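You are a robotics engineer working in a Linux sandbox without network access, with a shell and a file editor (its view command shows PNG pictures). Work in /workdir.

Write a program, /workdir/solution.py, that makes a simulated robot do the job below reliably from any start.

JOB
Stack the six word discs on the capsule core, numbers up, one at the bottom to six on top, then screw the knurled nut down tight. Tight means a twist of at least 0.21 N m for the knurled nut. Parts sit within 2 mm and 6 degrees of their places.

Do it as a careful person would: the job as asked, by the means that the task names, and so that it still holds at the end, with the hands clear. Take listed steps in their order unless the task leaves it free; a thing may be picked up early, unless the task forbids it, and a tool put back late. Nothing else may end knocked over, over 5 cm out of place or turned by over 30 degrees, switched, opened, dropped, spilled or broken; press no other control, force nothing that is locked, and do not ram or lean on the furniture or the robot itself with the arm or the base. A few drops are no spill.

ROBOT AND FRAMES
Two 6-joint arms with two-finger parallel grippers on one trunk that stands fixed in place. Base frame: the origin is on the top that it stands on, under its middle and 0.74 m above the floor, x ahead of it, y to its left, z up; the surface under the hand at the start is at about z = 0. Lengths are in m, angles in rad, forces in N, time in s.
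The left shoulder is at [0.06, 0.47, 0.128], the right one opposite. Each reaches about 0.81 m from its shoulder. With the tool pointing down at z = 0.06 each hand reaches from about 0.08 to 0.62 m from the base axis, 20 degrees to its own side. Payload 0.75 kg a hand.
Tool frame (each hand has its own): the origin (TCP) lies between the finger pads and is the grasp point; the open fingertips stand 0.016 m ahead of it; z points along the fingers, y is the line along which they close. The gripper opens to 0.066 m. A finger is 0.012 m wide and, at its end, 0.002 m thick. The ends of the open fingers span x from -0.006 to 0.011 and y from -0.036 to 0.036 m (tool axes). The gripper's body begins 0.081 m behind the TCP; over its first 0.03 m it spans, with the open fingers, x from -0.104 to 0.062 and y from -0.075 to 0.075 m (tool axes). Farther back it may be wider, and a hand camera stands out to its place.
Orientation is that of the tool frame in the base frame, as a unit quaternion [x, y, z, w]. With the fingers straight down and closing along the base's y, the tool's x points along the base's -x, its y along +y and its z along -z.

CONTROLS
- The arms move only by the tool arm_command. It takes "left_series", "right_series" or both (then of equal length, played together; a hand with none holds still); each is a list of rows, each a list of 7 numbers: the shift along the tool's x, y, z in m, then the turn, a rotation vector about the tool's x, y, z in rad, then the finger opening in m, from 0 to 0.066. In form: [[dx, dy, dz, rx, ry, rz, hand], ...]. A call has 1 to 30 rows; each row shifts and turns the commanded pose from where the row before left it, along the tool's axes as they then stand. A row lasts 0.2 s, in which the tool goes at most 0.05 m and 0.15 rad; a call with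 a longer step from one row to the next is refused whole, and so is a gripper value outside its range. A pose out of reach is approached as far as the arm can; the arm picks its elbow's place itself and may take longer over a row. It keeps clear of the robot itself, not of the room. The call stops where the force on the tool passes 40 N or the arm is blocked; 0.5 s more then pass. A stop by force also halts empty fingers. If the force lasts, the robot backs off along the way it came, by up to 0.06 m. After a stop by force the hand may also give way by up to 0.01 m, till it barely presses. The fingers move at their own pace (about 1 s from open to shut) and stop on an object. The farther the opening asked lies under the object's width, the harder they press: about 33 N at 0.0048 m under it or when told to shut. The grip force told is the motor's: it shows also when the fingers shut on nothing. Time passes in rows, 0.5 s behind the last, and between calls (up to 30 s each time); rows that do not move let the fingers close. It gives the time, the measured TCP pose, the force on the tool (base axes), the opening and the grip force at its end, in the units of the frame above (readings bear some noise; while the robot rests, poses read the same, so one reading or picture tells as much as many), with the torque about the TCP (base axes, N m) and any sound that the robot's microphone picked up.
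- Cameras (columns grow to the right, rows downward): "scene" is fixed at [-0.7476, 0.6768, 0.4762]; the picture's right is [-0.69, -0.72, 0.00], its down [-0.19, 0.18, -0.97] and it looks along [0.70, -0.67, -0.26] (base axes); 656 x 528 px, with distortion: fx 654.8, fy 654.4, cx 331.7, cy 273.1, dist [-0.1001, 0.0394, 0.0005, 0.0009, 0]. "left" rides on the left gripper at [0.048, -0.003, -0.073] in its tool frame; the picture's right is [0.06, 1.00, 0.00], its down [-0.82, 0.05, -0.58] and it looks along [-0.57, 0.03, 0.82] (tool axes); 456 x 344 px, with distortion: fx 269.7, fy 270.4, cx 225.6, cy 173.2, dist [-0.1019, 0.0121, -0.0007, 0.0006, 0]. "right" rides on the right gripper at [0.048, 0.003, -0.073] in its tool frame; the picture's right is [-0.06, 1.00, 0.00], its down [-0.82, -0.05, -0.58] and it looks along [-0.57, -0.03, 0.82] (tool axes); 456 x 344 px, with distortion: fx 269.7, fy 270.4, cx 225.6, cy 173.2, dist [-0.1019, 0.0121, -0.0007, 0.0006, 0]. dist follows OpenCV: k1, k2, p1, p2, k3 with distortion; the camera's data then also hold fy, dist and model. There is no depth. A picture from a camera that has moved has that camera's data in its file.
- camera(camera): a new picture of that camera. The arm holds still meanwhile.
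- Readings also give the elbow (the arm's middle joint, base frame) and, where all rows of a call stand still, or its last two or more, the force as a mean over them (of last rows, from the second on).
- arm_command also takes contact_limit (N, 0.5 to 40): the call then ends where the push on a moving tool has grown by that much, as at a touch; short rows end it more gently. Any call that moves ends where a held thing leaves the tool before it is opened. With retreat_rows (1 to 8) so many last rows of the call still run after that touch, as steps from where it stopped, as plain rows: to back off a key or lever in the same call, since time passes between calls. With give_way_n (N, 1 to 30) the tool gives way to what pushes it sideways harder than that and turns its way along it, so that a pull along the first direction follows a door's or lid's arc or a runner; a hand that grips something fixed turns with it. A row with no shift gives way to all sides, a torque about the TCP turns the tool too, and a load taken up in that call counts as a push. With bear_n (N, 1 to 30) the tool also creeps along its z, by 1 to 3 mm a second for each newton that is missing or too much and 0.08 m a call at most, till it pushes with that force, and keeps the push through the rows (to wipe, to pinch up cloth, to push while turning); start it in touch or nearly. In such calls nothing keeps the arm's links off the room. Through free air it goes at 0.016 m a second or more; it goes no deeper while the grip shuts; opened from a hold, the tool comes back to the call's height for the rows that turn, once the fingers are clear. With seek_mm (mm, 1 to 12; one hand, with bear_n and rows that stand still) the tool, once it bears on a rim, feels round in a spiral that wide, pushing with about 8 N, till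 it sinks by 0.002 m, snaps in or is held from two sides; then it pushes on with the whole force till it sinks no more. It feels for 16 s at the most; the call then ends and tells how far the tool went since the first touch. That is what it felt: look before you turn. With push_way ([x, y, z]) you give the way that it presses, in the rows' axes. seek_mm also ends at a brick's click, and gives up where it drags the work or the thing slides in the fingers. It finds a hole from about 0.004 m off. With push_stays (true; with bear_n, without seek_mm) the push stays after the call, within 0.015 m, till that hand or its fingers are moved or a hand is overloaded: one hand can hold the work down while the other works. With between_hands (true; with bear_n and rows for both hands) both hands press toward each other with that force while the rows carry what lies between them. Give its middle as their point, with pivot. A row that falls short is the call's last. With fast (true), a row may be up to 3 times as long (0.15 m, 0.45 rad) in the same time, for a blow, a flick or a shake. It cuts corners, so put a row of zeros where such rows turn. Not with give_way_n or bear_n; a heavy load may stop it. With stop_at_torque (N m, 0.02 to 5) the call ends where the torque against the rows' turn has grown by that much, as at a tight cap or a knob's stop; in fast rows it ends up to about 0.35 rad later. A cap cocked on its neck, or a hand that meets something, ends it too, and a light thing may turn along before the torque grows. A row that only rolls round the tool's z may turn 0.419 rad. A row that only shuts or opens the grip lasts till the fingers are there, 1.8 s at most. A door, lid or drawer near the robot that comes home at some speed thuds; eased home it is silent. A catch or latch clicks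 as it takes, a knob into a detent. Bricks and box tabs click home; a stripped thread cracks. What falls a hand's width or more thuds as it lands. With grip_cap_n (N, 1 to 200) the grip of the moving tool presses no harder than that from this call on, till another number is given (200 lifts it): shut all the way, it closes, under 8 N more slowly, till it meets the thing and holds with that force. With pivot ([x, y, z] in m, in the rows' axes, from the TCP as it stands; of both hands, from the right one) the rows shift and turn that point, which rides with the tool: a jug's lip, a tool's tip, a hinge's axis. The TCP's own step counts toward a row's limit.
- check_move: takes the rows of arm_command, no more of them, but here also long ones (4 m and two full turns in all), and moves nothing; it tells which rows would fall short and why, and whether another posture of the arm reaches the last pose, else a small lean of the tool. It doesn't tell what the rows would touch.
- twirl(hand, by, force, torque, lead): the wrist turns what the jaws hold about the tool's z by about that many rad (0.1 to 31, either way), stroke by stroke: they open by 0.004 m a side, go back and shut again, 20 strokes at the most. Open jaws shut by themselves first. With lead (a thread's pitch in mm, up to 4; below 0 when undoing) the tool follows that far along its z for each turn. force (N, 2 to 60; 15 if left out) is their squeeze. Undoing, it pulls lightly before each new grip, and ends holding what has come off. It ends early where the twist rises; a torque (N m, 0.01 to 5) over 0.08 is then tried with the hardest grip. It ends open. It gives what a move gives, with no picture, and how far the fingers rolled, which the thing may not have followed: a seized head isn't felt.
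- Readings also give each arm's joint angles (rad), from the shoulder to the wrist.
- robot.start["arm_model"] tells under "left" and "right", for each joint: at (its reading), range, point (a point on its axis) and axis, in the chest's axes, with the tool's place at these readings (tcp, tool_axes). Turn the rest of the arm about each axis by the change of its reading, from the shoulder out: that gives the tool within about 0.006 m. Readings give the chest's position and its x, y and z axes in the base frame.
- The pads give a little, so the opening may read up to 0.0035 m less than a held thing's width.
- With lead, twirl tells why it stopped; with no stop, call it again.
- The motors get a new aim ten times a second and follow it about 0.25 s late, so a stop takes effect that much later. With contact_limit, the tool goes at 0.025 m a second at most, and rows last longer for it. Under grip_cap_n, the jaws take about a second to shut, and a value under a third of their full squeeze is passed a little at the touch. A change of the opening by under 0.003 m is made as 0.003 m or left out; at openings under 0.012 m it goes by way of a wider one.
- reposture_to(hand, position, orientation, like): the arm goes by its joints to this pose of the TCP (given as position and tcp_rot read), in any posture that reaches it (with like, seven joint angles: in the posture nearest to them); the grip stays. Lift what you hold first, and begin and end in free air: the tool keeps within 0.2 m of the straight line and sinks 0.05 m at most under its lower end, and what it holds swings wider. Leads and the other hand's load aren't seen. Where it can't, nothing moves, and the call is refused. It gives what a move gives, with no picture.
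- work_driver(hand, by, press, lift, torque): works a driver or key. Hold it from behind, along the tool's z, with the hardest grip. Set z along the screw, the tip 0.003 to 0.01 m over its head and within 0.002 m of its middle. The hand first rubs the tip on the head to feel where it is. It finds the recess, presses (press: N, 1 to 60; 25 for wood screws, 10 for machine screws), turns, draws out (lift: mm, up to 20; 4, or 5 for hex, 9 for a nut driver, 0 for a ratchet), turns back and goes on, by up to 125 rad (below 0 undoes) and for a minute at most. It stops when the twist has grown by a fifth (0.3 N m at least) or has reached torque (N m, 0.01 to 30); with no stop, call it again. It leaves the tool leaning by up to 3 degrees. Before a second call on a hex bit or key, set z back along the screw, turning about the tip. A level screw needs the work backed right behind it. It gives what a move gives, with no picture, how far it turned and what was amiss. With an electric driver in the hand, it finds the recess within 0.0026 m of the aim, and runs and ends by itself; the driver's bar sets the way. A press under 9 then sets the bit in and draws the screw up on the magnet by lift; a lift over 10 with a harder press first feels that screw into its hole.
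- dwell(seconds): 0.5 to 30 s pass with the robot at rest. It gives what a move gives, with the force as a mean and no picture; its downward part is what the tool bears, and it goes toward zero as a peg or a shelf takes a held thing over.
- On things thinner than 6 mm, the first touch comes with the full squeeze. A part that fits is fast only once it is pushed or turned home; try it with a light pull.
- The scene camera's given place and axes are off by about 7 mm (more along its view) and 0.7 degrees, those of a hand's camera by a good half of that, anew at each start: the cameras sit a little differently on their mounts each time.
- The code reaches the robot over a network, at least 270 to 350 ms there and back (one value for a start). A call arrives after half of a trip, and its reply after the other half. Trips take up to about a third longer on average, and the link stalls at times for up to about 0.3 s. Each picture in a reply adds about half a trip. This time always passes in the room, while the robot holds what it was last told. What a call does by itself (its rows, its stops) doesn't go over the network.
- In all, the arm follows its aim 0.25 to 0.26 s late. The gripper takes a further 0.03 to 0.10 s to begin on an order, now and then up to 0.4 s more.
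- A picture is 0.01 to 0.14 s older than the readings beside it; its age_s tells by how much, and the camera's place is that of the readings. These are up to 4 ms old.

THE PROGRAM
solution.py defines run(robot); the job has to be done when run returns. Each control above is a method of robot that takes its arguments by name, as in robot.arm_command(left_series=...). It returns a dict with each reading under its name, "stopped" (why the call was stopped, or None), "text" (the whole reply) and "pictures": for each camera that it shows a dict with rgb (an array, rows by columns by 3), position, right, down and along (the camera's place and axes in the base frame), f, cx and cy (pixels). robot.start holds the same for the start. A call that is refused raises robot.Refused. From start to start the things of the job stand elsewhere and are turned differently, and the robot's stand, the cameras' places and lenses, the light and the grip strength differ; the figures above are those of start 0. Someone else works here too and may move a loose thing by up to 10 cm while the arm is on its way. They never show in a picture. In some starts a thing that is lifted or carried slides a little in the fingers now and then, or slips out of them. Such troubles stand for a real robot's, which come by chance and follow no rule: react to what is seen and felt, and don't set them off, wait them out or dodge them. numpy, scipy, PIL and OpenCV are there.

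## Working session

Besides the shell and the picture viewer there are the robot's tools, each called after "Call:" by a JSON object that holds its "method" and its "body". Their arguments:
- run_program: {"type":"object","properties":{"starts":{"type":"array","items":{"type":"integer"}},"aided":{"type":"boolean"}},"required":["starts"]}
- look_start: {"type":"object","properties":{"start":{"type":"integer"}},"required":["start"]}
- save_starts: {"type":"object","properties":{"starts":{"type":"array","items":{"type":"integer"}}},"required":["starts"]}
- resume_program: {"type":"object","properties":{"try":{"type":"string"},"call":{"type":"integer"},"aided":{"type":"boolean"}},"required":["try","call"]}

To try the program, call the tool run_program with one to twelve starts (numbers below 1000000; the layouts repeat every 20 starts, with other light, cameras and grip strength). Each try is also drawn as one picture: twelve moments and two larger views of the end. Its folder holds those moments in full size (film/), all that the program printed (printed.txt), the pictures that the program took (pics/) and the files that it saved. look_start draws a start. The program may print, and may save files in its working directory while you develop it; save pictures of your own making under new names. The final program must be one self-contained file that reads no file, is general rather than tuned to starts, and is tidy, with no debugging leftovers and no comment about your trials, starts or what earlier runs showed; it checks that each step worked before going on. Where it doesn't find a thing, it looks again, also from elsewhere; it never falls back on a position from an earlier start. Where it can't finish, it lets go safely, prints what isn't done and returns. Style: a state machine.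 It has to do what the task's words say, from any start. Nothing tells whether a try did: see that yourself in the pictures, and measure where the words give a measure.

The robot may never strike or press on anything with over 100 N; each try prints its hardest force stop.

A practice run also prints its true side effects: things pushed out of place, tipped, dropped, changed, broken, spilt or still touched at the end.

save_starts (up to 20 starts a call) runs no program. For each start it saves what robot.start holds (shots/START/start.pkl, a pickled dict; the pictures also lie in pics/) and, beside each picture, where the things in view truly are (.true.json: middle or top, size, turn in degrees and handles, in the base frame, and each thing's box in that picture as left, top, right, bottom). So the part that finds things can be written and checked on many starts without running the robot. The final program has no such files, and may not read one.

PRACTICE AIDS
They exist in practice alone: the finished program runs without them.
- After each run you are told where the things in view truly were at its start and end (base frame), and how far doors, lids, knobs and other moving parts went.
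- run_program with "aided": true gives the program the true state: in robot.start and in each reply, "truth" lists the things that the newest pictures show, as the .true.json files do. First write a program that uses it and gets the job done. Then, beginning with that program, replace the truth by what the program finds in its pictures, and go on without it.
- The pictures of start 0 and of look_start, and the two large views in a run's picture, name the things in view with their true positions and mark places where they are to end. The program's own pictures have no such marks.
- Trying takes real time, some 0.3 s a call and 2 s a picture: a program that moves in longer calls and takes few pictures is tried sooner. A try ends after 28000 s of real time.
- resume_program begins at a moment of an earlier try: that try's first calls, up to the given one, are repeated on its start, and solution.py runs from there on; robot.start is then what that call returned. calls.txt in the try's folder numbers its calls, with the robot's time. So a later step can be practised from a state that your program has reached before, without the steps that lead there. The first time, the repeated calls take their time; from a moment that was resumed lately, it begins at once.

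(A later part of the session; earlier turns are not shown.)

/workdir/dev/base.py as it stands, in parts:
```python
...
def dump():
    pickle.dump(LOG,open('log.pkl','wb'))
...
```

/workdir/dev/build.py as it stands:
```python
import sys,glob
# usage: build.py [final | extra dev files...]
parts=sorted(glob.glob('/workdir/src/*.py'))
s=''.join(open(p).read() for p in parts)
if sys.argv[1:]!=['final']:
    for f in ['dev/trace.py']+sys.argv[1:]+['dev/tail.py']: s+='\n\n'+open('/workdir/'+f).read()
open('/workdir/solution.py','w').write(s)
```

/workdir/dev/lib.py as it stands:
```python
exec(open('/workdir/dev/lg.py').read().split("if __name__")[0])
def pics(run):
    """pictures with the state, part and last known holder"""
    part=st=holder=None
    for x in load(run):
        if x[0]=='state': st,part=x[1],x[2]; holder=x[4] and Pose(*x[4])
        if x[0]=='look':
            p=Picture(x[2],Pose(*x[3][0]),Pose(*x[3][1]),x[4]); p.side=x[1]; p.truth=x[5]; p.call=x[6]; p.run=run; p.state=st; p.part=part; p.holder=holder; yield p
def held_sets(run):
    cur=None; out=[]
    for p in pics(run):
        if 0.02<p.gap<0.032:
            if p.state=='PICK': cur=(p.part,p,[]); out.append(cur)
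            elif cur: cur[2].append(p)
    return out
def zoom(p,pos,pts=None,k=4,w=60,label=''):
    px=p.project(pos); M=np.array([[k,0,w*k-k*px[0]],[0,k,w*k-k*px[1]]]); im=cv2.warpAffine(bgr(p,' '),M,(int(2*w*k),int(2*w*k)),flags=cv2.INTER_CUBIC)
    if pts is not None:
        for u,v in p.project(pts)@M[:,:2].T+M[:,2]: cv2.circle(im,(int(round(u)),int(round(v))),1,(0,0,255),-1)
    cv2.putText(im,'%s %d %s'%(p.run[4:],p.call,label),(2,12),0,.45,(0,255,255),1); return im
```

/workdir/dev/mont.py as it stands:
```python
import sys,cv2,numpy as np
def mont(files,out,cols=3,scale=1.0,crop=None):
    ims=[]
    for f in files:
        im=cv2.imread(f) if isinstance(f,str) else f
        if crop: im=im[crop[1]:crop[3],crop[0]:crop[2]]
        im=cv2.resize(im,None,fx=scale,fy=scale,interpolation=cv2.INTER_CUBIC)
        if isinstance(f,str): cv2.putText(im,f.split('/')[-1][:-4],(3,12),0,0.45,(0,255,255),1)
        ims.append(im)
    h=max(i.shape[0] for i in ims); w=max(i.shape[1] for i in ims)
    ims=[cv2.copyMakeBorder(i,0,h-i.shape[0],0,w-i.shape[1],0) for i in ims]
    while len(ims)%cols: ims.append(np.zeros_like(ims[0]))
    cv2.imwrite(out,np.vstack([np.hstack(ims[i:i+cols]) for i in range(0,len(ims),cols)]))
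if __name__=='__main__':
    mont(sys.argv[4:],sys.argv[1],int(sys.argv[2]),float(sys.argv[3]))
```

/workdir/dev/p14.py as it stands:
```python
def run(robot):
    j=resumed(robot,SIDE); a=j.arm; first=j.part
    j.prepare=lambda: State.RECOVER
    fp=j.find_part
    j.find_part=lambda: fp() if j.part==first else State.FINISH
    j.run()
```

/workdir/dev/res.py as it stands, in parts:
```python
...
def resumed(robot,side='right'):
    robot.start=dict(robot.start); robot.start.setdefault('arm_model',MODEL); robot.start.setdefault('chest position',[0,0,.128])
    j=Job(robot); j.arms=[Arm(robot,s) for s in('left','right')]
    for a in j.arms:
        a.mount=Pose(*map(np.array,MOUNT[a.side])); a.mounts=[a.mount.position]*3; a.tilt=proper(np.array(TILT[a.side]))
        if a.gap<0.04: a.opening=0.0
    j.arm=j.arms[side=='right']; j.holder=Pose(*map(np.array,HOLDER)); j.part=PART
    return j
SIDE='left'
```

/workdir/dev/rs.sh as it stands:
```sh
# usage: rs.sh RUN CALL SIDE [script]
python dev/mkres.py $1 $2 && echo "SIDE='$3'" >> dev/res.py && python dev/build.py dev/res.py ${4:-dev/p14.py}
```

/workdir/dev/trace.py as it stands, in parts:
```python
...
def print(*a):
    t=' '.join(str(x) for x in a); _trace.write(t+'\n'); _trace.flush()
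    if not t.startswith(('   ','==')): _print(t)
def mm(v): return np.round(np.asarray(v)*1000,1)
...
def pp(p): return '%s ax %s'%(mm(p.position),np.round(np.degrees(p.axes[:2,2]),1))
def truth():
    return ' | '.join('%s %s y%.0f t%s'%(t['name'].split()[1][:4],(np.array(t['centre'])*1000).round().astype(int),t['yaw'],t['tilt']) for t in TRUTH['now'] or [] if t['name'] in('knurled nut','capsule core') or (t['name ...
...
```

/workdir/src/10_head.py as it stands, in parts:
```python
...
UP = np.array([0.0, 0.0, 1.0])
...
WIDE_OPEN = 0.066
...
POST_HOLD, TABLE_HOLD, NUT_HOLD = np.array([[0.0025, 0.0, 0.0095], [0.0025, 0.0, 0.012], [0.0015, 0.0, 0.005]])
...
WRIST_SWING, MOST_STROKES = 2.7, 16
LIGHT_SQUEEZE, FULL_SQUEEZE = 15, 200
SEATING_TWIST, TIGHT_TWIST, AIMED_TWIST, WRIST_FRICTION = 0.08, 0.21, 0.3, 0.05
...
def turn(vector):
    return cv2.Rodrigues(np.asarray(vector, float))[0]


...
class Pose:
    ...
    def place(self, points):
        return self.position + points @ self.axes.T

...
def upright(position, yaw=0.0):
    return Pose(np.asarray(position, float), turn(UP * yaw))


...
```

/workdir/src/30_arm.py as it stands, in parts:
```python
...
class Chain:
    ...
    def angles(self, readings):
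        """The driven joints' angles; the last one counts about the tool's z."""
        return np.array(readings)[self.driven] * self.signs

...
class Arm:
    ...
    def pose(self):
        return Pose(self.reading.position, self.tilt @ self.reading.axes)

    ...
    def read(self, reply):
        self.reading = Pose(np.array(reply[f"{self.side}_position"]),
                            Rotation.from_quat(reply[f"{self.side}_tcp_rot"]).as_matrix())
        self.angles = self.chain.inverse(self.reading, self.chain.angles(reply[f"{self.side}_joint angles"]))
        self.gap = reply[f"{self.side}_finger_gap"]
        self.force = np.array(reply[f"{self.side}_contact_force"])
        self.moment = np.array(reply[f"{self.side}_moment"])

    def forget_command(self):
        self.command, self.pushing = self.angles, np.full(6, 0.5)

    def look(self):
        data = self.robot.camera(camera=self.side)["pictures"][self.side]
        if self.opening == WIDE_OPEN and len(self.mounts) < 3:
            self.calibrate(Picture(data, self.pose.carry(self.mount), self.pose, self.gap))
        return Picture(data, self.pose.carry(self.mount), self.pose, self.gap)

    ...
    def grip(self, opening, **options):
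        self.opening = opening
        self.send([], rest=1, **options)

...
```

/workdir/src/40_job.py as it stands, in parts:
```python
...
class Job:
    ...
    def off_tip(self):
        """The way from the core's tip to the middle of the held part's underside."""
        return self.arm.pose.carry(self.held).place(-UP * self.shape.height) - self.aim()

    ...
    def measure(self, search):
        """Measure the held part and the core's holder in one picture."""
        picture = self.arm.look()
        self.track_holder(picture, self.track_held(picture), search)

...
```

View /workdir/dev/m.png

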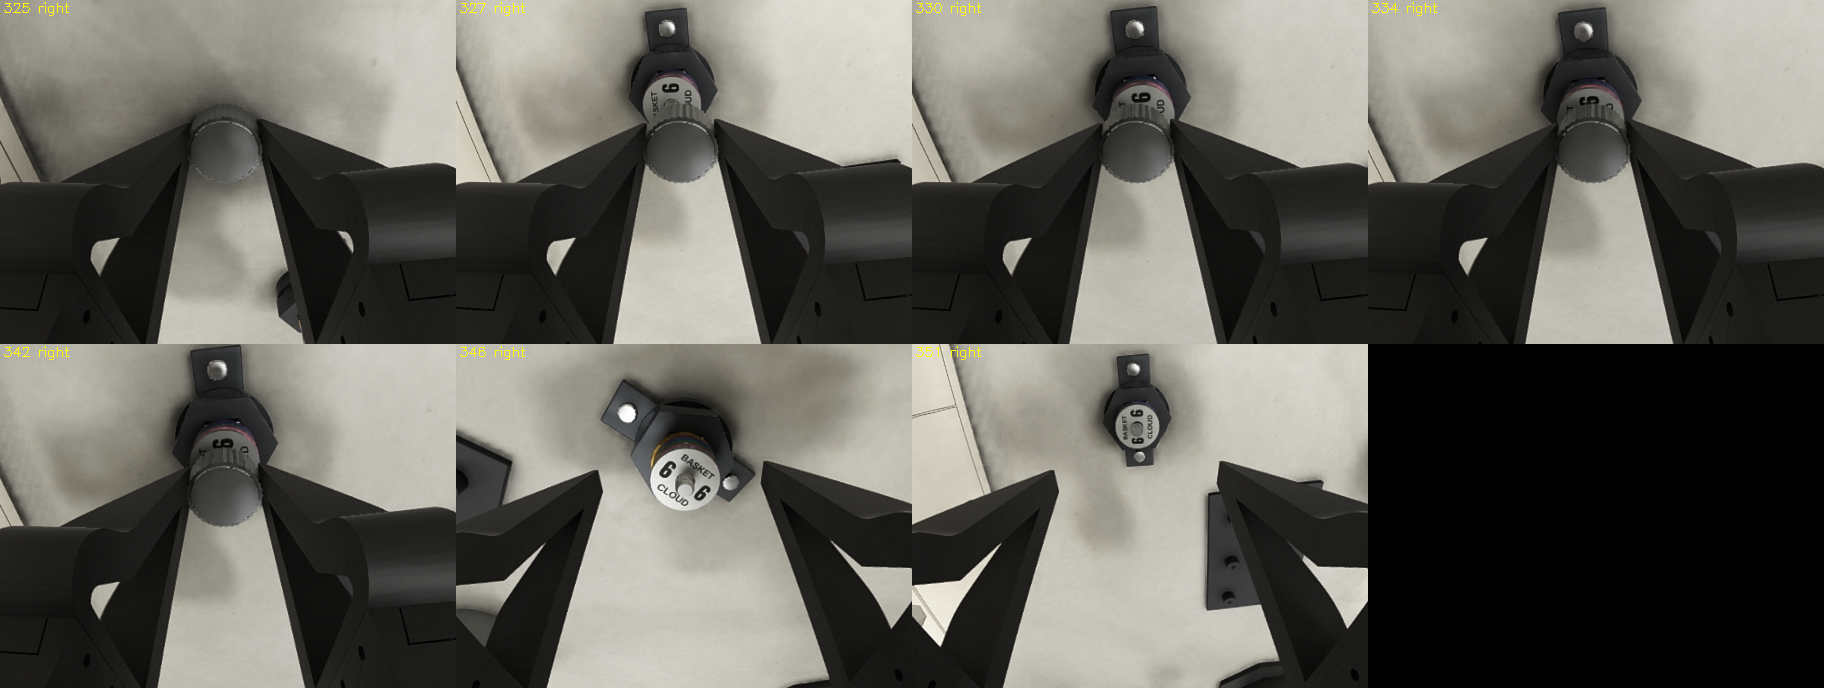

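```bash
cd /workdir && cat dev/p13.py; cat runs/028_start114/printed.txt | cut -c1-260 | head -40; cat runs/029_start116/printed.txt | cut -c1-260 | head -40; grep "\[33[4-9]\]\|\[34[0-6]\]" runs/041_start116/calls.txt | head; sed -n 330,346p runs/041_start116/calls.txt
```

```text
def run(robot):
    j=resumed(robot); a=j.arm; VERBOSE[0]=False
    def where(tag):
        a.look(); print(tag,'t',LAST['time'],mm(a.pose.position),a.force,truth())
    where('start')
    r=robot.arm_command(right_series=[[0.]*7]*2,bear_n=4,seek_mm=3); a.read(r); a.forget_command()
    print({k:v for k,v in r.items() if not k.startswith(('left_','right_','chest')) and k not in('text','pictures','truth')}); where('seek')
    print(a.roll(WRIST_SWING - a.angles[5], 0.3, stop_at_torque=SEATING_TWIST, grip_cap_n=LIGHT_SQUEEZE, bear_n=3)); where('rolled')
    for d in([0,0,2],)*4+([0,0,-2],)*4:
        a.nudge(np.array(d)/1000); where(str(d))
start [230.    6.4  67.7] [-0.4 -1.9  6. ] disc [236   0  38] y-78 t0 | nut [234   2  55] y11 t2 | core [235   0  28] y-90 t0
time: 406.1
left_position: [0.2347, 0.3848, 0.2209]
left_tcp_rot: [0.708, 0.706, 0.011, -0.003]
left_contact_force: [-0.3, -0.1, -0.6]
left_mean force: [0.41, -0.37, -0.03]
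left_moment: [0.01, 0.0, 0.02]
left_finger_gap: 0.066
left_grasp_force: 0.0
left_joint angles: [0.478, -0.55, 0.0, 2.101, -0.023, 1.588, -1.096]
left_elbow: [-0.0341, 0.5187, 0.4149]
right_position: [0.2297, 0.0044, 0.066]
right_tcp_rot: [-0.701, 0.713, 0.001, 0.017]
right_contact_force: [0.0, -5.9, 5.8]
right_mean force: [-0.05, -0.23, 6.24]
right_moment: [-0.02, 0.08, 0.04]
right_finger_gap: 0.0263
right_grasp_force: 32.4
right_joint angles: [1.232, 0.559, 0.0, 1.299, -0.014, 1.251, -0.318]
right_elbow: [0.1301, -0.272, 0.351]
right joints allow a turn about the tool's z of: [3.316, -2.618]
the right tool went since the first touch: [-0.0004, -0.0022, -0.0018]
chest position: [0.0, -0.0001, 0.1278]
chest axes: [[1.0
seek [229.7   4.4  66. ] [ 0.  -5.9  5.8] disc [234   0  39] y-78 t2 | nut [233   0  55] y12 t3 | core [234   0  29] y-90 t2
[3, 0, 0] [229.8   4.6  66. ] [ -2.4 -10.3   5.9] disc [234   0  39] y-78 t2 | nut [233   0  54] y12 t2 | core [234   0  29] y-90 t2
[-3, 0, 0] [229.8   4.8  66. ] [-0.3 -5.4  6.8] disc [234   0  39] y-78 t2 | nut [233   0  54] y12 t2 | core [234   0  29] y-90 t2
[-3, 0, 0] [229.9   5.4  65.8] [ 4.7  4.7 11. ] disc [234   0  39] y-78 t2 | nut [234   1  54] y12 t2 | core [234   0  28] y-90 t2
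[3, 0, 0] [229.8   5.3  65.8] [ 0.9 -5.3  5.6] disc [234   0  39] y-78 t2 | nut [234   1  54] y12 t2 | core [234   0  28] y-90 t2
[0, 3, 0] [230.    5.8  65.8] [ -2.3 -12.2   7.4] disc [234   0  39] y-78 t2 | nut [234   1  54] y12 t2 | core [235   1  28] y-90 t2
[0, 3, 0] [230.3   7.1  66. ] [ -2.4 -14.2   8.1] disc [234   1  39] y-78 t4 | nut [234   2  55] y12 t4 | core [235   1  29] y-90 t4
[0, -3, 0] [230.2   7.4  66. ] [ 0.3 -7.2  9.9] disc [234   1  39] y-78 t4 | nut [234   3  55] y12 t4 | core [235   1  29] y-90 t4
[0, -3, 0] [230.1   7.2  66. ] [ 2.4  2.1 10.9] disc [234   1  39] y-78 t4 | nut [234   2  55] y12 t4 | core [235   1  29] y-90 t4
[0, -3, 0] [229.6   6.   65.6] [4.1 7.9 8.6] disc [234   0  39] y-78 t3 | nut [233   1  55] y12 t3 | core [234   0  29] y-90 t3
[0, -3, 0] [229.2   5.   65.5] [ 6.1 11.7  7.6] disc [234   0  39] y-78 t3 | nut [233   0  55] y12 t3 | core [234   0  29] y-90 t3
[0, 3, 0] [229.2   4.7  65.5] [1.9 1.3 4.1] disc [234   0  39] y-78 t3 | nut [233   0  55] y12 t3 | core [234   0  29] y-90 t3
[0, 3, 0] [229.4   5.   65.4] [ 0.1 -6.1  5.7] disc [234   0  39] y-78 t3 | nut [233   0  55] y12 t3 | core [234   0  29] y-90 t3
start t None [294.1 -45.3  60.2] [1.2 3.2 9.3] disc [285 -49  38] y-95 t0 | nut [289 -50  55] y-110 t4 | core [285 -50  28] y-90 t0
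{'stopped': None, 'time': 427.4, "right joints allow a turn about the tool's z of": [3.491, -2.443], 'the right tool went since the first touch': [-0.0001, -0.0019, -0.0001]}
seek t 427.4 [294.1 -47.1  60.3] [-3.1 -7.6  4.2] disc [285 -50  38] y-96 t0 | nut [289 -52  55] y-109 t4 | core [285 -50  28] y-90 t0
None
rolled t 431.9 [296.8 -47.1  60.1] [-1.8 -6.   4.2] disc [285 -50  38] y-96 t0 | nut [292 -49  55] y70 t4 | core [285 -50  28] y-91 t0
[0, 0, 2] t 433.5 [296.5 -47.1  60.1] [-2.9 -6.6  0.5] disc [285 -50  38] y-96 t0 | nut [292 -49  55] y70 t4 | core [285 -50  28] y-91 t0
[0, 0, 2] t 435.1 [294.9 -47.5  60.2] [-3.3 -6.8 -1.2] disc [285 -50  38] y-96 t0 | nut [290 -50  55] y70 t4 | core [285 -50  28] y-91 t0
[0, 0, 2] t 436.6 [293.7 -47.4  60.1] [-2.2 -5.7 -0.5] disc [285 -50  38] y-96 t0 | nut [289 -50  55] y70 t4 | core [285 -50  28] y-91 t0
[0, 0, 2] t 438.2 [293.5 -47.6  60.3] [-2.2 -4.4 -2.4] disc [285 -50  38] y-96 t0 | nut [289 -50  55] y70 t4 | core [285 -50  28] y-91 t0
[0, 0, -2] t 439.8 [293.6 -47.3  60.6] [-2.4 -5.5 -1.5] disc [285 -50  38] y-96 t0 | nut [289 -50  55] y70 t4 | core [285 -50  28] y-91 t0
[0, 0, -2] t 441.5 [293.8 -46.7  61. ] [-0.7 -1.3  1.2] disc [285 -50  38] y-96 t0 | nut [289 -49  55] y70 t4 | core [285 -50  28] y-91 t0
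[0, 0, -2] t 443.1 [294.1 -45.9  60.5] [-0.1  1.   1.1] disc [285 -50  38] y-96 t0 | nut [289 -48  55] y70 t4 | core [285 -50  28] y-91 t0
[0, 0, -2] t 444.7 [294.3 -45.4  60.2] [-0.3  0.6  5.4] disc [285 -50  38] y-96 t0 | nut [290 -48  55] y70 t4 | core [285 -50  28] y-91 t0
330 456.0 s camera
331 457.3 s arm_command
332 458.3 s arm_command
333 459.4 s arm_command
334 459.7 s camera
335 461.2 s arm_command
336 462.3 s arm_command
337 463.4 s arm_command
338 464.4 s arm_command
339 465.4 s arm_command
340 466.5 s arm_command
341 467.6 s arm_command
342 467.9 s camera
343 471.2 s arm_command
344 472.7 s arm_command
345 476.4 s arm_command
346 476.8 s camera
```

```bash
cd /workdir && cat > dev/seat2.py <<'EOF'
import glob,re,sys
import numpy as np
for f in sorted(sum((glob.glob(f'/workdir/runs/{a}*/trace.txt') for a in sys.argv[1:]),[])):
    L=open(f).read().split('\n')
    for i,l in enumerate(L):
        if l.startswith('== SEAT_NUT'):
            j=i+1
            while not L[j].startswith('=='): j+=1
            B=L[i:j]
            vec=lambda x,k=1: np.array([float(v) for v in re.findall(r'\[([^]]*)\]',x)[k].split()])
            try:
                e=vec([x for x in B if '  e [' in x][-1]); held=vec([x for x in B if ' held ' in x][-1]); hol=vec([x for x in B if ' holder ' in x][-1])
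                roll=[x for x in B if 'roll q7' in x][0]
            except IndexError: continue
            at=vec(roll); F=vec(roll,2)
            nut=next((x for x in L[j:j+12] if ' nut s' in x),'] ?')
            op=next((x for x in L[j:j+3] if 'grip 66' in x),None)
            print(f.split('/')[-2].ljust(13),'e',str(e).ljust(18),'held',str(held).ljust(18),'after',str(np.round(at-hol,1)).ljust(18),'F',str(F).ljust(18),'open',op and np.round(vec(op)-hol,1),nut.split('holder')[-1])
EOF
python dev/seat2.py 024 026 027 041
```

```text
024_start54   e [0.1 2.2 1.6]      held [ 2.5 -0.   1.4]   after [ 1.2 -1.1 63. ]   F [ 1.  -0.3  6.8]   open [ 1.6 -0.4 62.8]  [ 1.3 -0.5 60.5]  
024_start55   e [-0.5 -1.4  0.2]   held [1.7 0.1 3.6]      after [-0.4 -0.1 63.3]   F [-0.3 -1.4  7.4]   open [-0.2  0.2 62.4]  [ 0.1 -0.2 60.2]  
024_start56   e [-0.8 -0.8  0.4]   held [2.4 0.1 2.2]      after [-0.3 -0.2 63.8]   F [-0.3  0.3  7.1]   open [-0.6  0.2 63.5]  [-0.6 -0.3 61.3]  
024_start57   e [-0.2 -0.1 -0.7]   held [0.5 0.2 8.1]      after [ 0.5  1.  68.8]   F [-0.5 -0.5  6.4]   open [ 0.5  0.9 68.8]  [ 0.5 -0.5 60.7]  
024_start59   e [-0.5  0.2  0.9]   held [2.8 0.1 1.6]      after [ 0.  -0.5 63.9]   F [-5.4 -8.4  3.9]   open [-1.5  2.3 63.5]  [-0.3 -0.6 61.7]  
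024_start71   e [-0.4 -0.5  1. ]   held [ 1.2 -0.1  2. ]   after [ 0.2  0.3 64.6]   F [-0.9 -2.5  4.3]   open [-0.1  0.5 64.4]  [-1.  -0.9 60.2]  
026_start100  e [-0.1 -0.1 -0. ]   held [ 2.9 -0.1  5.6]   after [ 0.2  1.2 67.2]   F [-0.8 -2.3  5.6]   open [ 0.3  1.7 67. ]  [-0.5 -0.4 60.8]  
026_start101  e [-0.4 -2.7 -5.2]   held [12.3  3.  10.8]   after [12.4  7.1 67.7]   F [ 0.9 -4.6 -0.9]   open [12.5  7.3 67.4]  None  
026_start101  e [-0.5  0.2 -0.6]   held [ 1.2 -0.3  2.5]   after [-0.4  1.2 63.4]   F [0.9 1.1 6.9]      open [-0.5  0.8 63.5]  [-1.3 -0.3 59.3]  
026_start102  e [-0.4  0.3  1. ]   held [ 2.5 -0.2  5.9]   after [-0.7 -1.1 68.5]   F [-2.1  6.3  3.6]   open [-0.4 -1.8 68.1]  [ 0.8  0.1 60.2]  
026_start103  e [0.5 1.2 2. ]      held [2.  0.2 2.5]      after [-0.1  0.4 65.7]   F [-0.1  0.3  3.7]   open [-0.2  0.9 65.7]  [-0.1 -1.1 60.9]  
026_start104  e [ 0.1 -0.1  0.2]   held [1.8 0.  4.8]      after [ 0.   0.1 66.4]   F [-0.6  0.2  8. ]   open [ 0.9  0.2 66. ]  [ 0.  -0.8 61. ]  
026_start105  e [-0.7 -0.5 -1.8]   held [1.3 0.  5.6]      after [ 0.2 -0.9 65. ]   F [-1.5 -2.9  7.3]   open [-0.6  0.2 64.3]  [-0.2 -0.9 60.1]  
026_start106  e [ 0.6  0.1 -1.1]   held [ 1.8 -0.2  7.6]   after [ 0.4  1.3 68.4]   F [-2.5 -6.3  3.2]   open [-0.1  2.7 68.4]  [ 0.6 -1.3 61.6]  
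026_start107  e [ 0.7  0.  -0.8]   held [-0.3 -0.3  7.1]   after [ 0.6  0.3 67.4]   F [ 0.8 -0.2  7. ]   open [ 0.8  0.2 66.5]  [ 0.7 -0.5 60.8]  
027_start108  e [ 0.3  0.4 -0.9]   held [ 1.8 -0.2  5.6]   after [ 0.5 -0.1 64.8]   F [ 1.6 -0.4  4.9]   open [ 0.   0.  64.4]  [ 1.2  1.7 61. ]  
027_start109  e [-0.7 -0.4  0.4]   held [3.  0.  6.6]      after [ 0.4 -0.2 68.1]   F [2.8 2.5 7.1]      open [-0.7  0.8 68. ]  [-0.1  0.1 62.3]  
027_start110  e [-0.3  0.7  0.8]   held [ 0.9 -0.3  3.1]   after [ 0.6 -0.4 63.7]   F [-1.3 -4.2  5.1]   open [ 0.8  0.1 63.3]  [ 1.  -1.2 60.8]  
027_start111  e [-0.2 -0.6  0.9]   held [ 2.1 -0.2  1.6]   after [ 0.   0.  64.3]   F [-1.5 -5.4  2.3]   open [-0.1  1.8 64. ]  [-1.6 -1.  60.2]  
027_start112  e [ 0.3  1.  -1.4]   held [ 0.5 -0.6  3.5]   after [ 0.4  0.9 62.7]   F [ 0.  -0.3  6.4]   open [ 0.7  0.6 62.7]  [-0.3 -0.5 62.1]  
027_start113  e [-0.2  0.   0.5]   held [ 1.1 -0.   5. ]   after [-1.1 -0.2 67.2]   F [-1.5  3.4  5.8]   open [-0.8 -0.1 67.3]  [-0.8  0.2 59.8]  
027_start114  e [-0.2  0.7  1.8]   held [2.6 0.1 1.8]      after [ 1.5  3.  65.7]   F [0.3 1.  4.8]      open [ 0.7  2.9 64.1]  None  
027_start115  e [ 0.5  1.3 -1.4]   held [1.6 0.2 8.3]      after [ 1.3  1.  68.5]   F [-0.8 -3.8  4.5]   open [ 1.1  1.9 68.4]  [ 0.5  1.2 61.5]  
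027_start116  e [ 1.2 -0.8  3.1]   held [ 3.  -0.1 -1.7]   after [ 3.2  0.4 63.1]   F [ 1.4 -1.4  2.4]   open [ 0.8  1.5 63. ]  None  
027_start116  e [0.5 1.  0.7]      held [ 6.2 -0.   4.2]   after [-3.1 -1.3 66.1]   F [ 3.3 -5.2 -0.3]   open [-3.1 -1.4 66. ]  [ 0.5 -0.5 61.8]  
027_start117  e [-0.1  0.8 -1.4]   held [ 1.2 -0.1  9. ]   after [ 0.4  0.9 69.3]   F [0.3 1.7 6.6]      open [ 0.   1.1 69.3]  [ 0.1 -1.6 59.9]  
027_start118  e [-0.3  0.6 -2.3]   held [ 0.7 -0.1  8.4]   after [-0.1 -0.8 67.4]   F [-2.8 -3.6  7.1]   open [ 0.7  1.  67.3]  [ 1.  -0.7 61.5]  
027_start119  e [-0.3 -0.1  1.1]   held [1.8 0.2 4.5]      after [-0.1  0.5 66.6]   F [-2.8 -3.3  2.2]   open [-0.1  0.5 66.5]  [-0.7  1.1 61.1]  
041_start114  e [0.1 0.3 0.2]      held [ 1.3 -0.1  4.7]   after [ 0.4  0.4 66. ]   F [2.5 4.6 8.5]      open [-0.6  0.8 65.9]  [ 0.5 -0.5 61. ]  
041_start116  e [0.3 1.8 1.4]      held [ 2.2 -0.1  0.6]   after [ 5.1  1.6 64. ]   F [1.4 0.8 4.5]      open [ 2.3  2.4 63.3]  None  
041_start120  e [ 0.6  2.2 -1.3]   held [ 2.4 -0.5  8.9]   after [ 0.3  0.8 68.4]   F [-0.8 -2.2  4. ]   open [ 0.   1.9 68.4]  [ 0.5  0.4 60.9]  
041_start121  e [ 0.1 -0.2 -1.1]   held [ 2.  -0.1  5.2]   after [ 0.8 -0.5 65.1]   F [-1.7 -7.5  1.9]   open [-0.6  0.3 64.8]  [-0.3  0.1 61.2]  
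041_start122  e [0.5 1.1 0.9]      held [1.5 0.2 3.1]      after [ 0.2  0.1 65.7]   F [-1.2  3.3  3. ]   open [ 0.   0.1 65.6]  [ 0.8 -0.5 61.3]  
041_start123  e [ 0.1 -0.3  1.7]   held [ 2.9 -0.3  2.7]   after [ 0.6  1.  64.9]   F [-2.1 -8.6  1.2]   open [ 1.2  2.4 65.1]  [ 0.7 -0.5 61.7]  
041_start124  e [-0.2 -1.1 -0.2]   held [1.3 0.3 4.2]      after [ 0.7 -0.2 64.9]   F [-0.1  0.6  6.1]   open [ 0.2 -0.1 64.5]  [ 0.6  1.  61.2]  
041_start125  e [-0.9 -0.3 -0.4]   held [2.5 0.3 7.9]      after [ 0.5 -0.5 69.2]   F [ 0.5 -1.2  4.4]   open [-0.3  0.3 69. ]  [-0.5  0.2 60.3]  
041_start126  e [ 0.4 -0.1  0.8]   held [0.5 0.  4.1]      after [ 0.7  2.4 65.7]   F [-3.2 -4.3  5. ]   open [ 1.5  3.2 64.8]  [ 1.3 -0.2 61.2]  
041_start127  e [-0.1  1.1 -1.6]   held [ 1.6 -0.1  5.1]   after [-0.1  1.  64.7]   F [-2.2 -7.1  5.7]   open [-0.9  2.5 63.4]  [-0.3 -0.9 59.8]  
041_start128  e [-0.1 -0.7 -0.5]   held [-1.7  0.4  4.7]   after [-0.8 -0.6 65.5]   F [2.1 4.7 4.7]      open [-1.7 -3.7 63.9]  [-0.2  0.6 60.5]  
041_start129  e [ 0.6  0.6 -1. ]   held [ 1.4 -0.3  4.6]   after [ 0.6  0.  65.1]   F [-3.9 -5.9  4.2]   open [ 0.3  0.4 63.7]  [ 1.2  0.2 61.3]  
```

```bash
cd /workdir && cat > dev/p16.py <<'EOF'
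def run(robot):
    j=resumed(robot,SIDE); a=j.arm; VERBOSE[0]=False
    j.held=Pose(NUT_HOLD*[1,1,0.4],np.diag([-1.,1,-1])@turn(UP*0))
    def where(tag):
        try: j.measure(0.004); e=mm(j.off_tip())
        except Trouble as t: e=str(t)
        print(tag,'t',LAST['time'],mm(a.pose.position),a.force,'e',e,'held',pp(j.held),truth())
    where('start')
    r=robot.arm_command(right_series=[[0.]*7]*2,bear_n=4,seek_mm=SEEK); a.read(r); a.forget_command()
    print({k:v for k,v in r.items() if not k.startswith(('left_','right_','chest')) and k not in('text','pictures','truth') and 'joints' not in k}); where('seek')
    print(a.roll(WRIST_SWING - a.angles[5], 0.3, stop_at_torque=SEATING_TWIST, grip_cap_n=LIGHT_SQUEEZE, bear_n=3)); where('rolled')
    a.grip(WIDE_OPEN); a.look(); print('open',truth())
SEEK=8
EOF
sh dev/rs.sh 041_start116 342 right dev/p16.py; grep -n "roll q7" runs/041_start121/trace.txt runs/041_start120/trace.txt runs/041_start128/trace.txt | awk -F: '!s[$1]++' | cut -c1-100
```

```text
runs/041_start121/trace.txt:455:   [305] roll q7 2.691 lead 0.010 at [287.8 -51.9  66.5] F [-1.7 -7.
runs/041_start120/trace.txt:425:   [281] roll q7 2.691 lead -0.007 at [ 181.7 -143.3   69. ] F [-0.8
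runs/041_start128/trace.txt:413:   [294] roll q7 2.686 lead 0.010 at [237.2 -55.9  69. ] F [2.1 4.7 
```

Call:
{"method": "resume_program", "body": {"try": "041_start116", "call": 342, "aided": true}}

```text
start 116: the program ran to its end; ended at 495 s after 9 calls; force stops 0; side effects: none; picture: runs/042_start116/film.png
truly, at the start (base frame, m): word disc middle [0.13, 0.109, 0.019], turned -70.0 degrees; word disc middle [0.194, 0.053, 0.019], turned -88.0 degrees; word disc middle [0.126, 0.168, 0.019], turned -79.0 degrees; word disc middle [0.186, 0.173, 0.019], turned -106.0 degrees; word disc middle [0.134, 0.049, 0.019], turned -61.0 degrees; word disc middle [0.19, 0.113, 0.019], turned -97.0 degrees; knurled nut middle [0.33, -0.16, 0.007], turned -115.0 degrees; capsule core middle [0.285, -0.05, 0.028], turned -90.0 degrees; capsule leaflet middle [0.519, -0.08, 0.133], turned -94.0 degrees; disc stand middle [0.16, 0.111, 0.01], turned -86.0 degrees
truly, at the end (base frame, m): word disc middle [0.285, -0.05, 0.023], turned -68.0 degrees; word disc middle [0.285, -0.049, 0.026], turned -83.0 degrees; word disc middle [0.285, -0.05, 0.029], turned -69.0 degrees; word disc middle [0.285, -0.05, 0.032], turned -102.0 degrees; word disc middle [0.285, -0.049, 0.035], turned -59.0 degrees; word disc middle [0.285, -0.05, 0.038], turned -91.0 degrees; knurled nut middle [0.285, -0.05, 0.053], turned 81.0 degrees; capsule core middle [0.285, -0.05, 0.028], turned -88.0 degrees; disc stand middle [0.16, 0.111, 0.01], turned -86.0 degrees; capsule leaflet middle [0.519, -0.08, 0.133], turned -94.0 degrees
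start t None [290.  -40.2  61.3] [0.5 2.7 6.7] e [0.4 2.4 0.2] held [ 1.7 -0.3  1.7] ax [-0.  0.] disc [285 -50  38] y-92 t0 | nut [286 -46  55] y-113 t2 | core [285 -50  28] y-90 t0
{'stopped': None, 'time': 486.8, 'the right tool went since the first touch': [-0.0009, -0.0019, -0.002]}
seek t 486.8 [289.6 -41.8  59.3] [ -1.1 -12.7   8.6] e [-0.7 -0.6  1.4] held [ 2.8  0.1 -1.6] ax [-0.  0.] disc [285 -49  39] y-92 t1 | nut [285 -49  54] y-110 t1 | core [285 -49  28] y-90 t1
None
rolled t 492.1 [290.1 -42.9  59.1] [ 1.1 -8.2  5.7] e [0.6 2.9 0.5] held [ 2.3  0.1 -1.1] ax [0. 0.] disc [285 -47  39] y-92 t5 | nut [285 -46  54] y75 t5 | core [285 -49  29] y-90 t5
open disc [285 -50  38] y-91 t0 | nut [285 -50  53] y81 t0 | core [285 -50  28] y-88 t0
```

```bash
cd /workdir && sh dev/rs.sh 041_start121 304 right dev/p16.py
```

```text
(no output)
```

Call:
{"method": "resume_program", "body": {"try": "041_start121", "call": 304, "aided": true}}

```text
start 121: the program ran to its end; ended at 414 s after 9 calls; force stops 0; side effects: none; picture: runs/043_start121/film.png
truly, at the start (base frame, m): word disc middle [0.22, 0.175, 0.019], turned -85.0 degrees; word disc middle [0.267, 0.105, 0.019], turned -103.0 degrees; word disc middle [0.231, 0.234, 0.019], turned -94.0 degrees; word disc middle [0.29, 0.223, 0.019], turned -121.0 degrees; word disc middle [0.208, 0.117, 0.019], turned -76.0 degrees; word disc middle [0.279, 0.164, 0.019], turned -112.0 degrees; knurled nut middle [0.269, -0.144, 0.007], turned 97.0 degrees; capsule core middle [0.285, -0.05, 0.028], turned -90.0 degrees; capsule leaflet middle [0.519, -0.158, 0.133], turned -82.0 degrees; disc stand middle [0.249, 0.17, 0.01], turned -101.0 degrees
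truly, at the end (base frame, m): word disc middle [0.285, -0.05, 0.023], turned -85.0 degrees; word disc middle [0.285, -0.05, 0.026], turned -104.0 degrees; word disc middle [0.284, -0.05, 0.029], turned -96.0 degrees; word disc middle [0.285, -0.05, 0.032], turned -122.0 degrees; word disc middle [0.285, -0.05, 0.035], turned -76.0 degrees; word disc middle [0.285, -0.05, 0.038], turned -111.0 degrees; knurled nut middle [0.285, -0.05, 0.053], turned -104.0 degrees; capsule core middle [0.285, -0.05, 0.028], turned -92.0 degrees; disc stand middle [0.249, 0.17, 0.01], turned -101.0 degrees; capsule leaflet middle [0.519, -0.158, 0.133], turned -82.0 degrees
start t None [287.  -49.5  67.3] [0.6 0.5 8.5] e [ 0.4  0.1 -1.2] held [ 1.9 -0.4  5.4] ax [-0. -0.] disc [285 -49  38] y-110 t0 | nut [285 -50  54] y86 t0 | core [285 -50  28] y-90 t0
{'stopped': None, 'time': 407.8, 'the right tool went since the first touch': [-0.0003, -0.0033, -0.0002]}
seek t 407.8 [286.7 -52.5  66.9] [-1.1 -0.6  8. ] e [-0.3 -4.4  2.2] held [3.2 0.  1.9] ax [-0. -0.] disc [285 -52  39] y-109 t4 | nut [285 -53  55] y81 t4 | core [285 -51  29] y-90 t4
None
rolled t 411.5 [287.3 -53.7  65.4] [ 0.   1.1 10.5] e [-0.2  0.5 -0.5] held [ 2.9 -0.3  2.5] ax [-0. -0.] disc [285 -49  38] y-111 t1 | nut [285 -50  53] y-104 t1 | core [285 -50  28] y-91 t1
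open disc [285 -50  38] y-111 t0 | nut [285 -50  53] y-104 t0 | core [285 -50  28] y-92 t0
```

```bash
cd /workdir && sh dev/rs.sh 041_start128 293 right dev/p16.py
```

```text
(no output)
```

Call:
{"method": "resume_program", "body": {"try": "041_start128", "call": 293, "aided": true}}

```text
start 128: the program ran to its end; ended at 421 s after 9 calls; force stops 0; side effects: none; picture: runs/044_start128/film.png
truly, at the start (base frame, m): word disc middle [0.183, 0.178, 0.019], turned -93.0 degrees; word disc middle [0.22, 0.102, 0.019], turned -111.0 degrees; word disc middle [0.202, 0.235, 0.019], turned -102.0 degrees; word disc middle [0.258, 0.216, 0.019], turned -129.0 degrees; word disc middle [0.163, 0.121, 0.019], turned -84.0 degrees; word disc middle [0.239, 0.159, 0.019], turned -120.0 degrees; knurled nut middle [0.287, -0.267, 0.007], turned 88.0 degrees; capsule leaflet middle [0.446, 0.008, 0.133], turned -98.0 degrees; capsule core middle [0.235, -0.05, 0.028], turned -90.0 degrees; disc stand middle [0.211, 0.169, 0.01], turned -109.0 degrees
truly, at the end (base frame, m): word disc middle [0.235, -0.05, 0.023], turned -93.0 degrees; word disc middle [0.235, -0.049, 0.026], turned -106.0 degrees; word disc middle [0.235, -0.05, 0.029], turned -106.0 degrees; word disc middle [0.235, -0.049, 0.032], turned -131.0 degrees; word disc middle [0.235, -0.05, 0.035], turned -81.0 degrees; word disc middle [0.235, -0.049, 0.038], turned -119.0 degrees; knurled nut middle [0.235, -0.05, 0.053], turned -100.0 degrees; capsule core middle [0.235, -0.05, 0.028], turned -90.0 degrees; capsule leaflet middle [0.446, 0.008, 0.133], turned -98.0 degrees; disc stand middle [0.211, 0.169, 0.01], turned -109.0 degrees
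start t None [238.  -58.   69.5] [2.9 7.8 5.7] e [-0.5 -1.3  0.2] held [-1.4  0.4  4.1] ax [-0.  0.] disc [235 -50  38] y-119 t1 | nut [235 -50  54] y83 t1 | core [235 -50  28] y-91 t1
{'stopped': None, 'time': 412.1, 'the right tool went since the first touch': [0.0003, 0.0043, -0.002]}
seek t 412.1 [238.4 -53.6  67.9] [-2.4 -2.7  4.1] e [-0.4  1.9  0.6] held [-0.4  0.8  1.5] ax [-0.  0.] disc [235 -48  39] y-118 t4 | nut [235 -47  55] y80 t4 | core [235 -49  29] y-90 t4
None
rolled t 417.8 [239.4 -53.4  66.6] [-1.1 -1.6  5.5] e [1.  1.9 0.9] held [ 0.  -0.1  0.1] ax [-0.  0.] disc [236 -49  39] y-119 t3 | nut [237 -49  54] y-100 t3 | core [236 -50  29] y-90 t3
open disc [235 -49  38] y-119 t0 | nut [235 -50  53] y-100 t0 | core [235 -50  28] y-90 t0
```

```bash
cd /workdir && cat dev/lg.py | head -30; cat > dev/y1.py <<'EOF'
exec(open('/workdir/dev/lib.py').read())
import glob,re,os
ims=[]; out=[]
runs=[os.path.basename(r) for a in ('024','026','027','041') for r in sorted(glob.glob(f'/workdir/runs/{a}*'))]
for run in runs:
    L=open(f'/workdir/runs/{run}/trace.txt').read().split('\n')
    vec=lambda x,k=1: np.array([float(v) for v in re.findall(r'\[([^]]*)\]',x)[k].split()])
    for p in pics(run):
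        if p.part==7 and p.state in('CARRY','ALIGN','SEAT_NUT'):
            mine=[x for x in L if x.startswith('   [%d] '%p.call)]
            try: held=[x for x in mine if ' held ' in x][0]; hol=[x for x in mine if ' holder ' in x][0]
            except IndexError: continue
            nut=upright(p.tool.place(vec(held)/1000)); holder=Pose(vec(hol)/1000,p.holder.axes)
            out.append((run,p.call,p.state,p,nut,holder))
import pickle; pickle.dump([(r,c,s,p.image.astype(np.uint8),p.focal,p.centre,p.lens,(p.camera.position,p.camera.axes),(p.tool.position,p.tool.axes),p.gap,n.position,(h.position,h.axes)) for r,c,s,p,n,h in out],open('/workdir/dev/seat.pkl','wb'))
print(len(out))
EOF
python dev/y1.py
```

```text
import sys,pickle,glob,time; sys.path.insert(0,'/workdir/dev')
exec(''.join(open(f).read() for f in sorted(glob.glob('/workdir/src/*.py'))))
from mont import mont
np.set_printoptions(precision=1,suppress=True,linewidth=220)
def mm(v): return np.round(np.asarray(v)*1000,1)
def load(run):
    f=glob.glob(f'/workdir/runs/{run}*/log.pkl')[0]; return pickle.load(open(f,'rb'))
def looks(run):
    for x in load(run):
        if x[0]=='look':
            p=Picture(x[2],Pose(*x[3][0]),Pose(*x[3][1]),x[4]); p.side=x[1]; p.truth=x[5]; p.call=x[6]; p.extra=x[7] if len(x)>7 else None; yield p
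def bgr(p,label=None):
    im=np.ascontiguousarray(p.image[:,:,::-1]).astype(np.uint8); cv2.putText(im,label or f'{p.call} {p.side}',(3,12),0,0.45,(0,255,255),1); return im
def dots(im,p,pts,col=(0,0,255),s=1):
    for u,v in p.project(pts): cv2.circle(im,(int(round((u+.5)*s-.5)),int(round((v+.5)*s-.5))),0 if s<2 else 1,col,-1)
if __name__=='__main__':
    want=[int(a) for a in sys.argv[2:]]
    ims=[bgr(p) for p in looks(sys.argv[1]) if p.call in want]
    mont(ims,'/workdir/dev/m.png',min(4,len(ims)),1)
162
```

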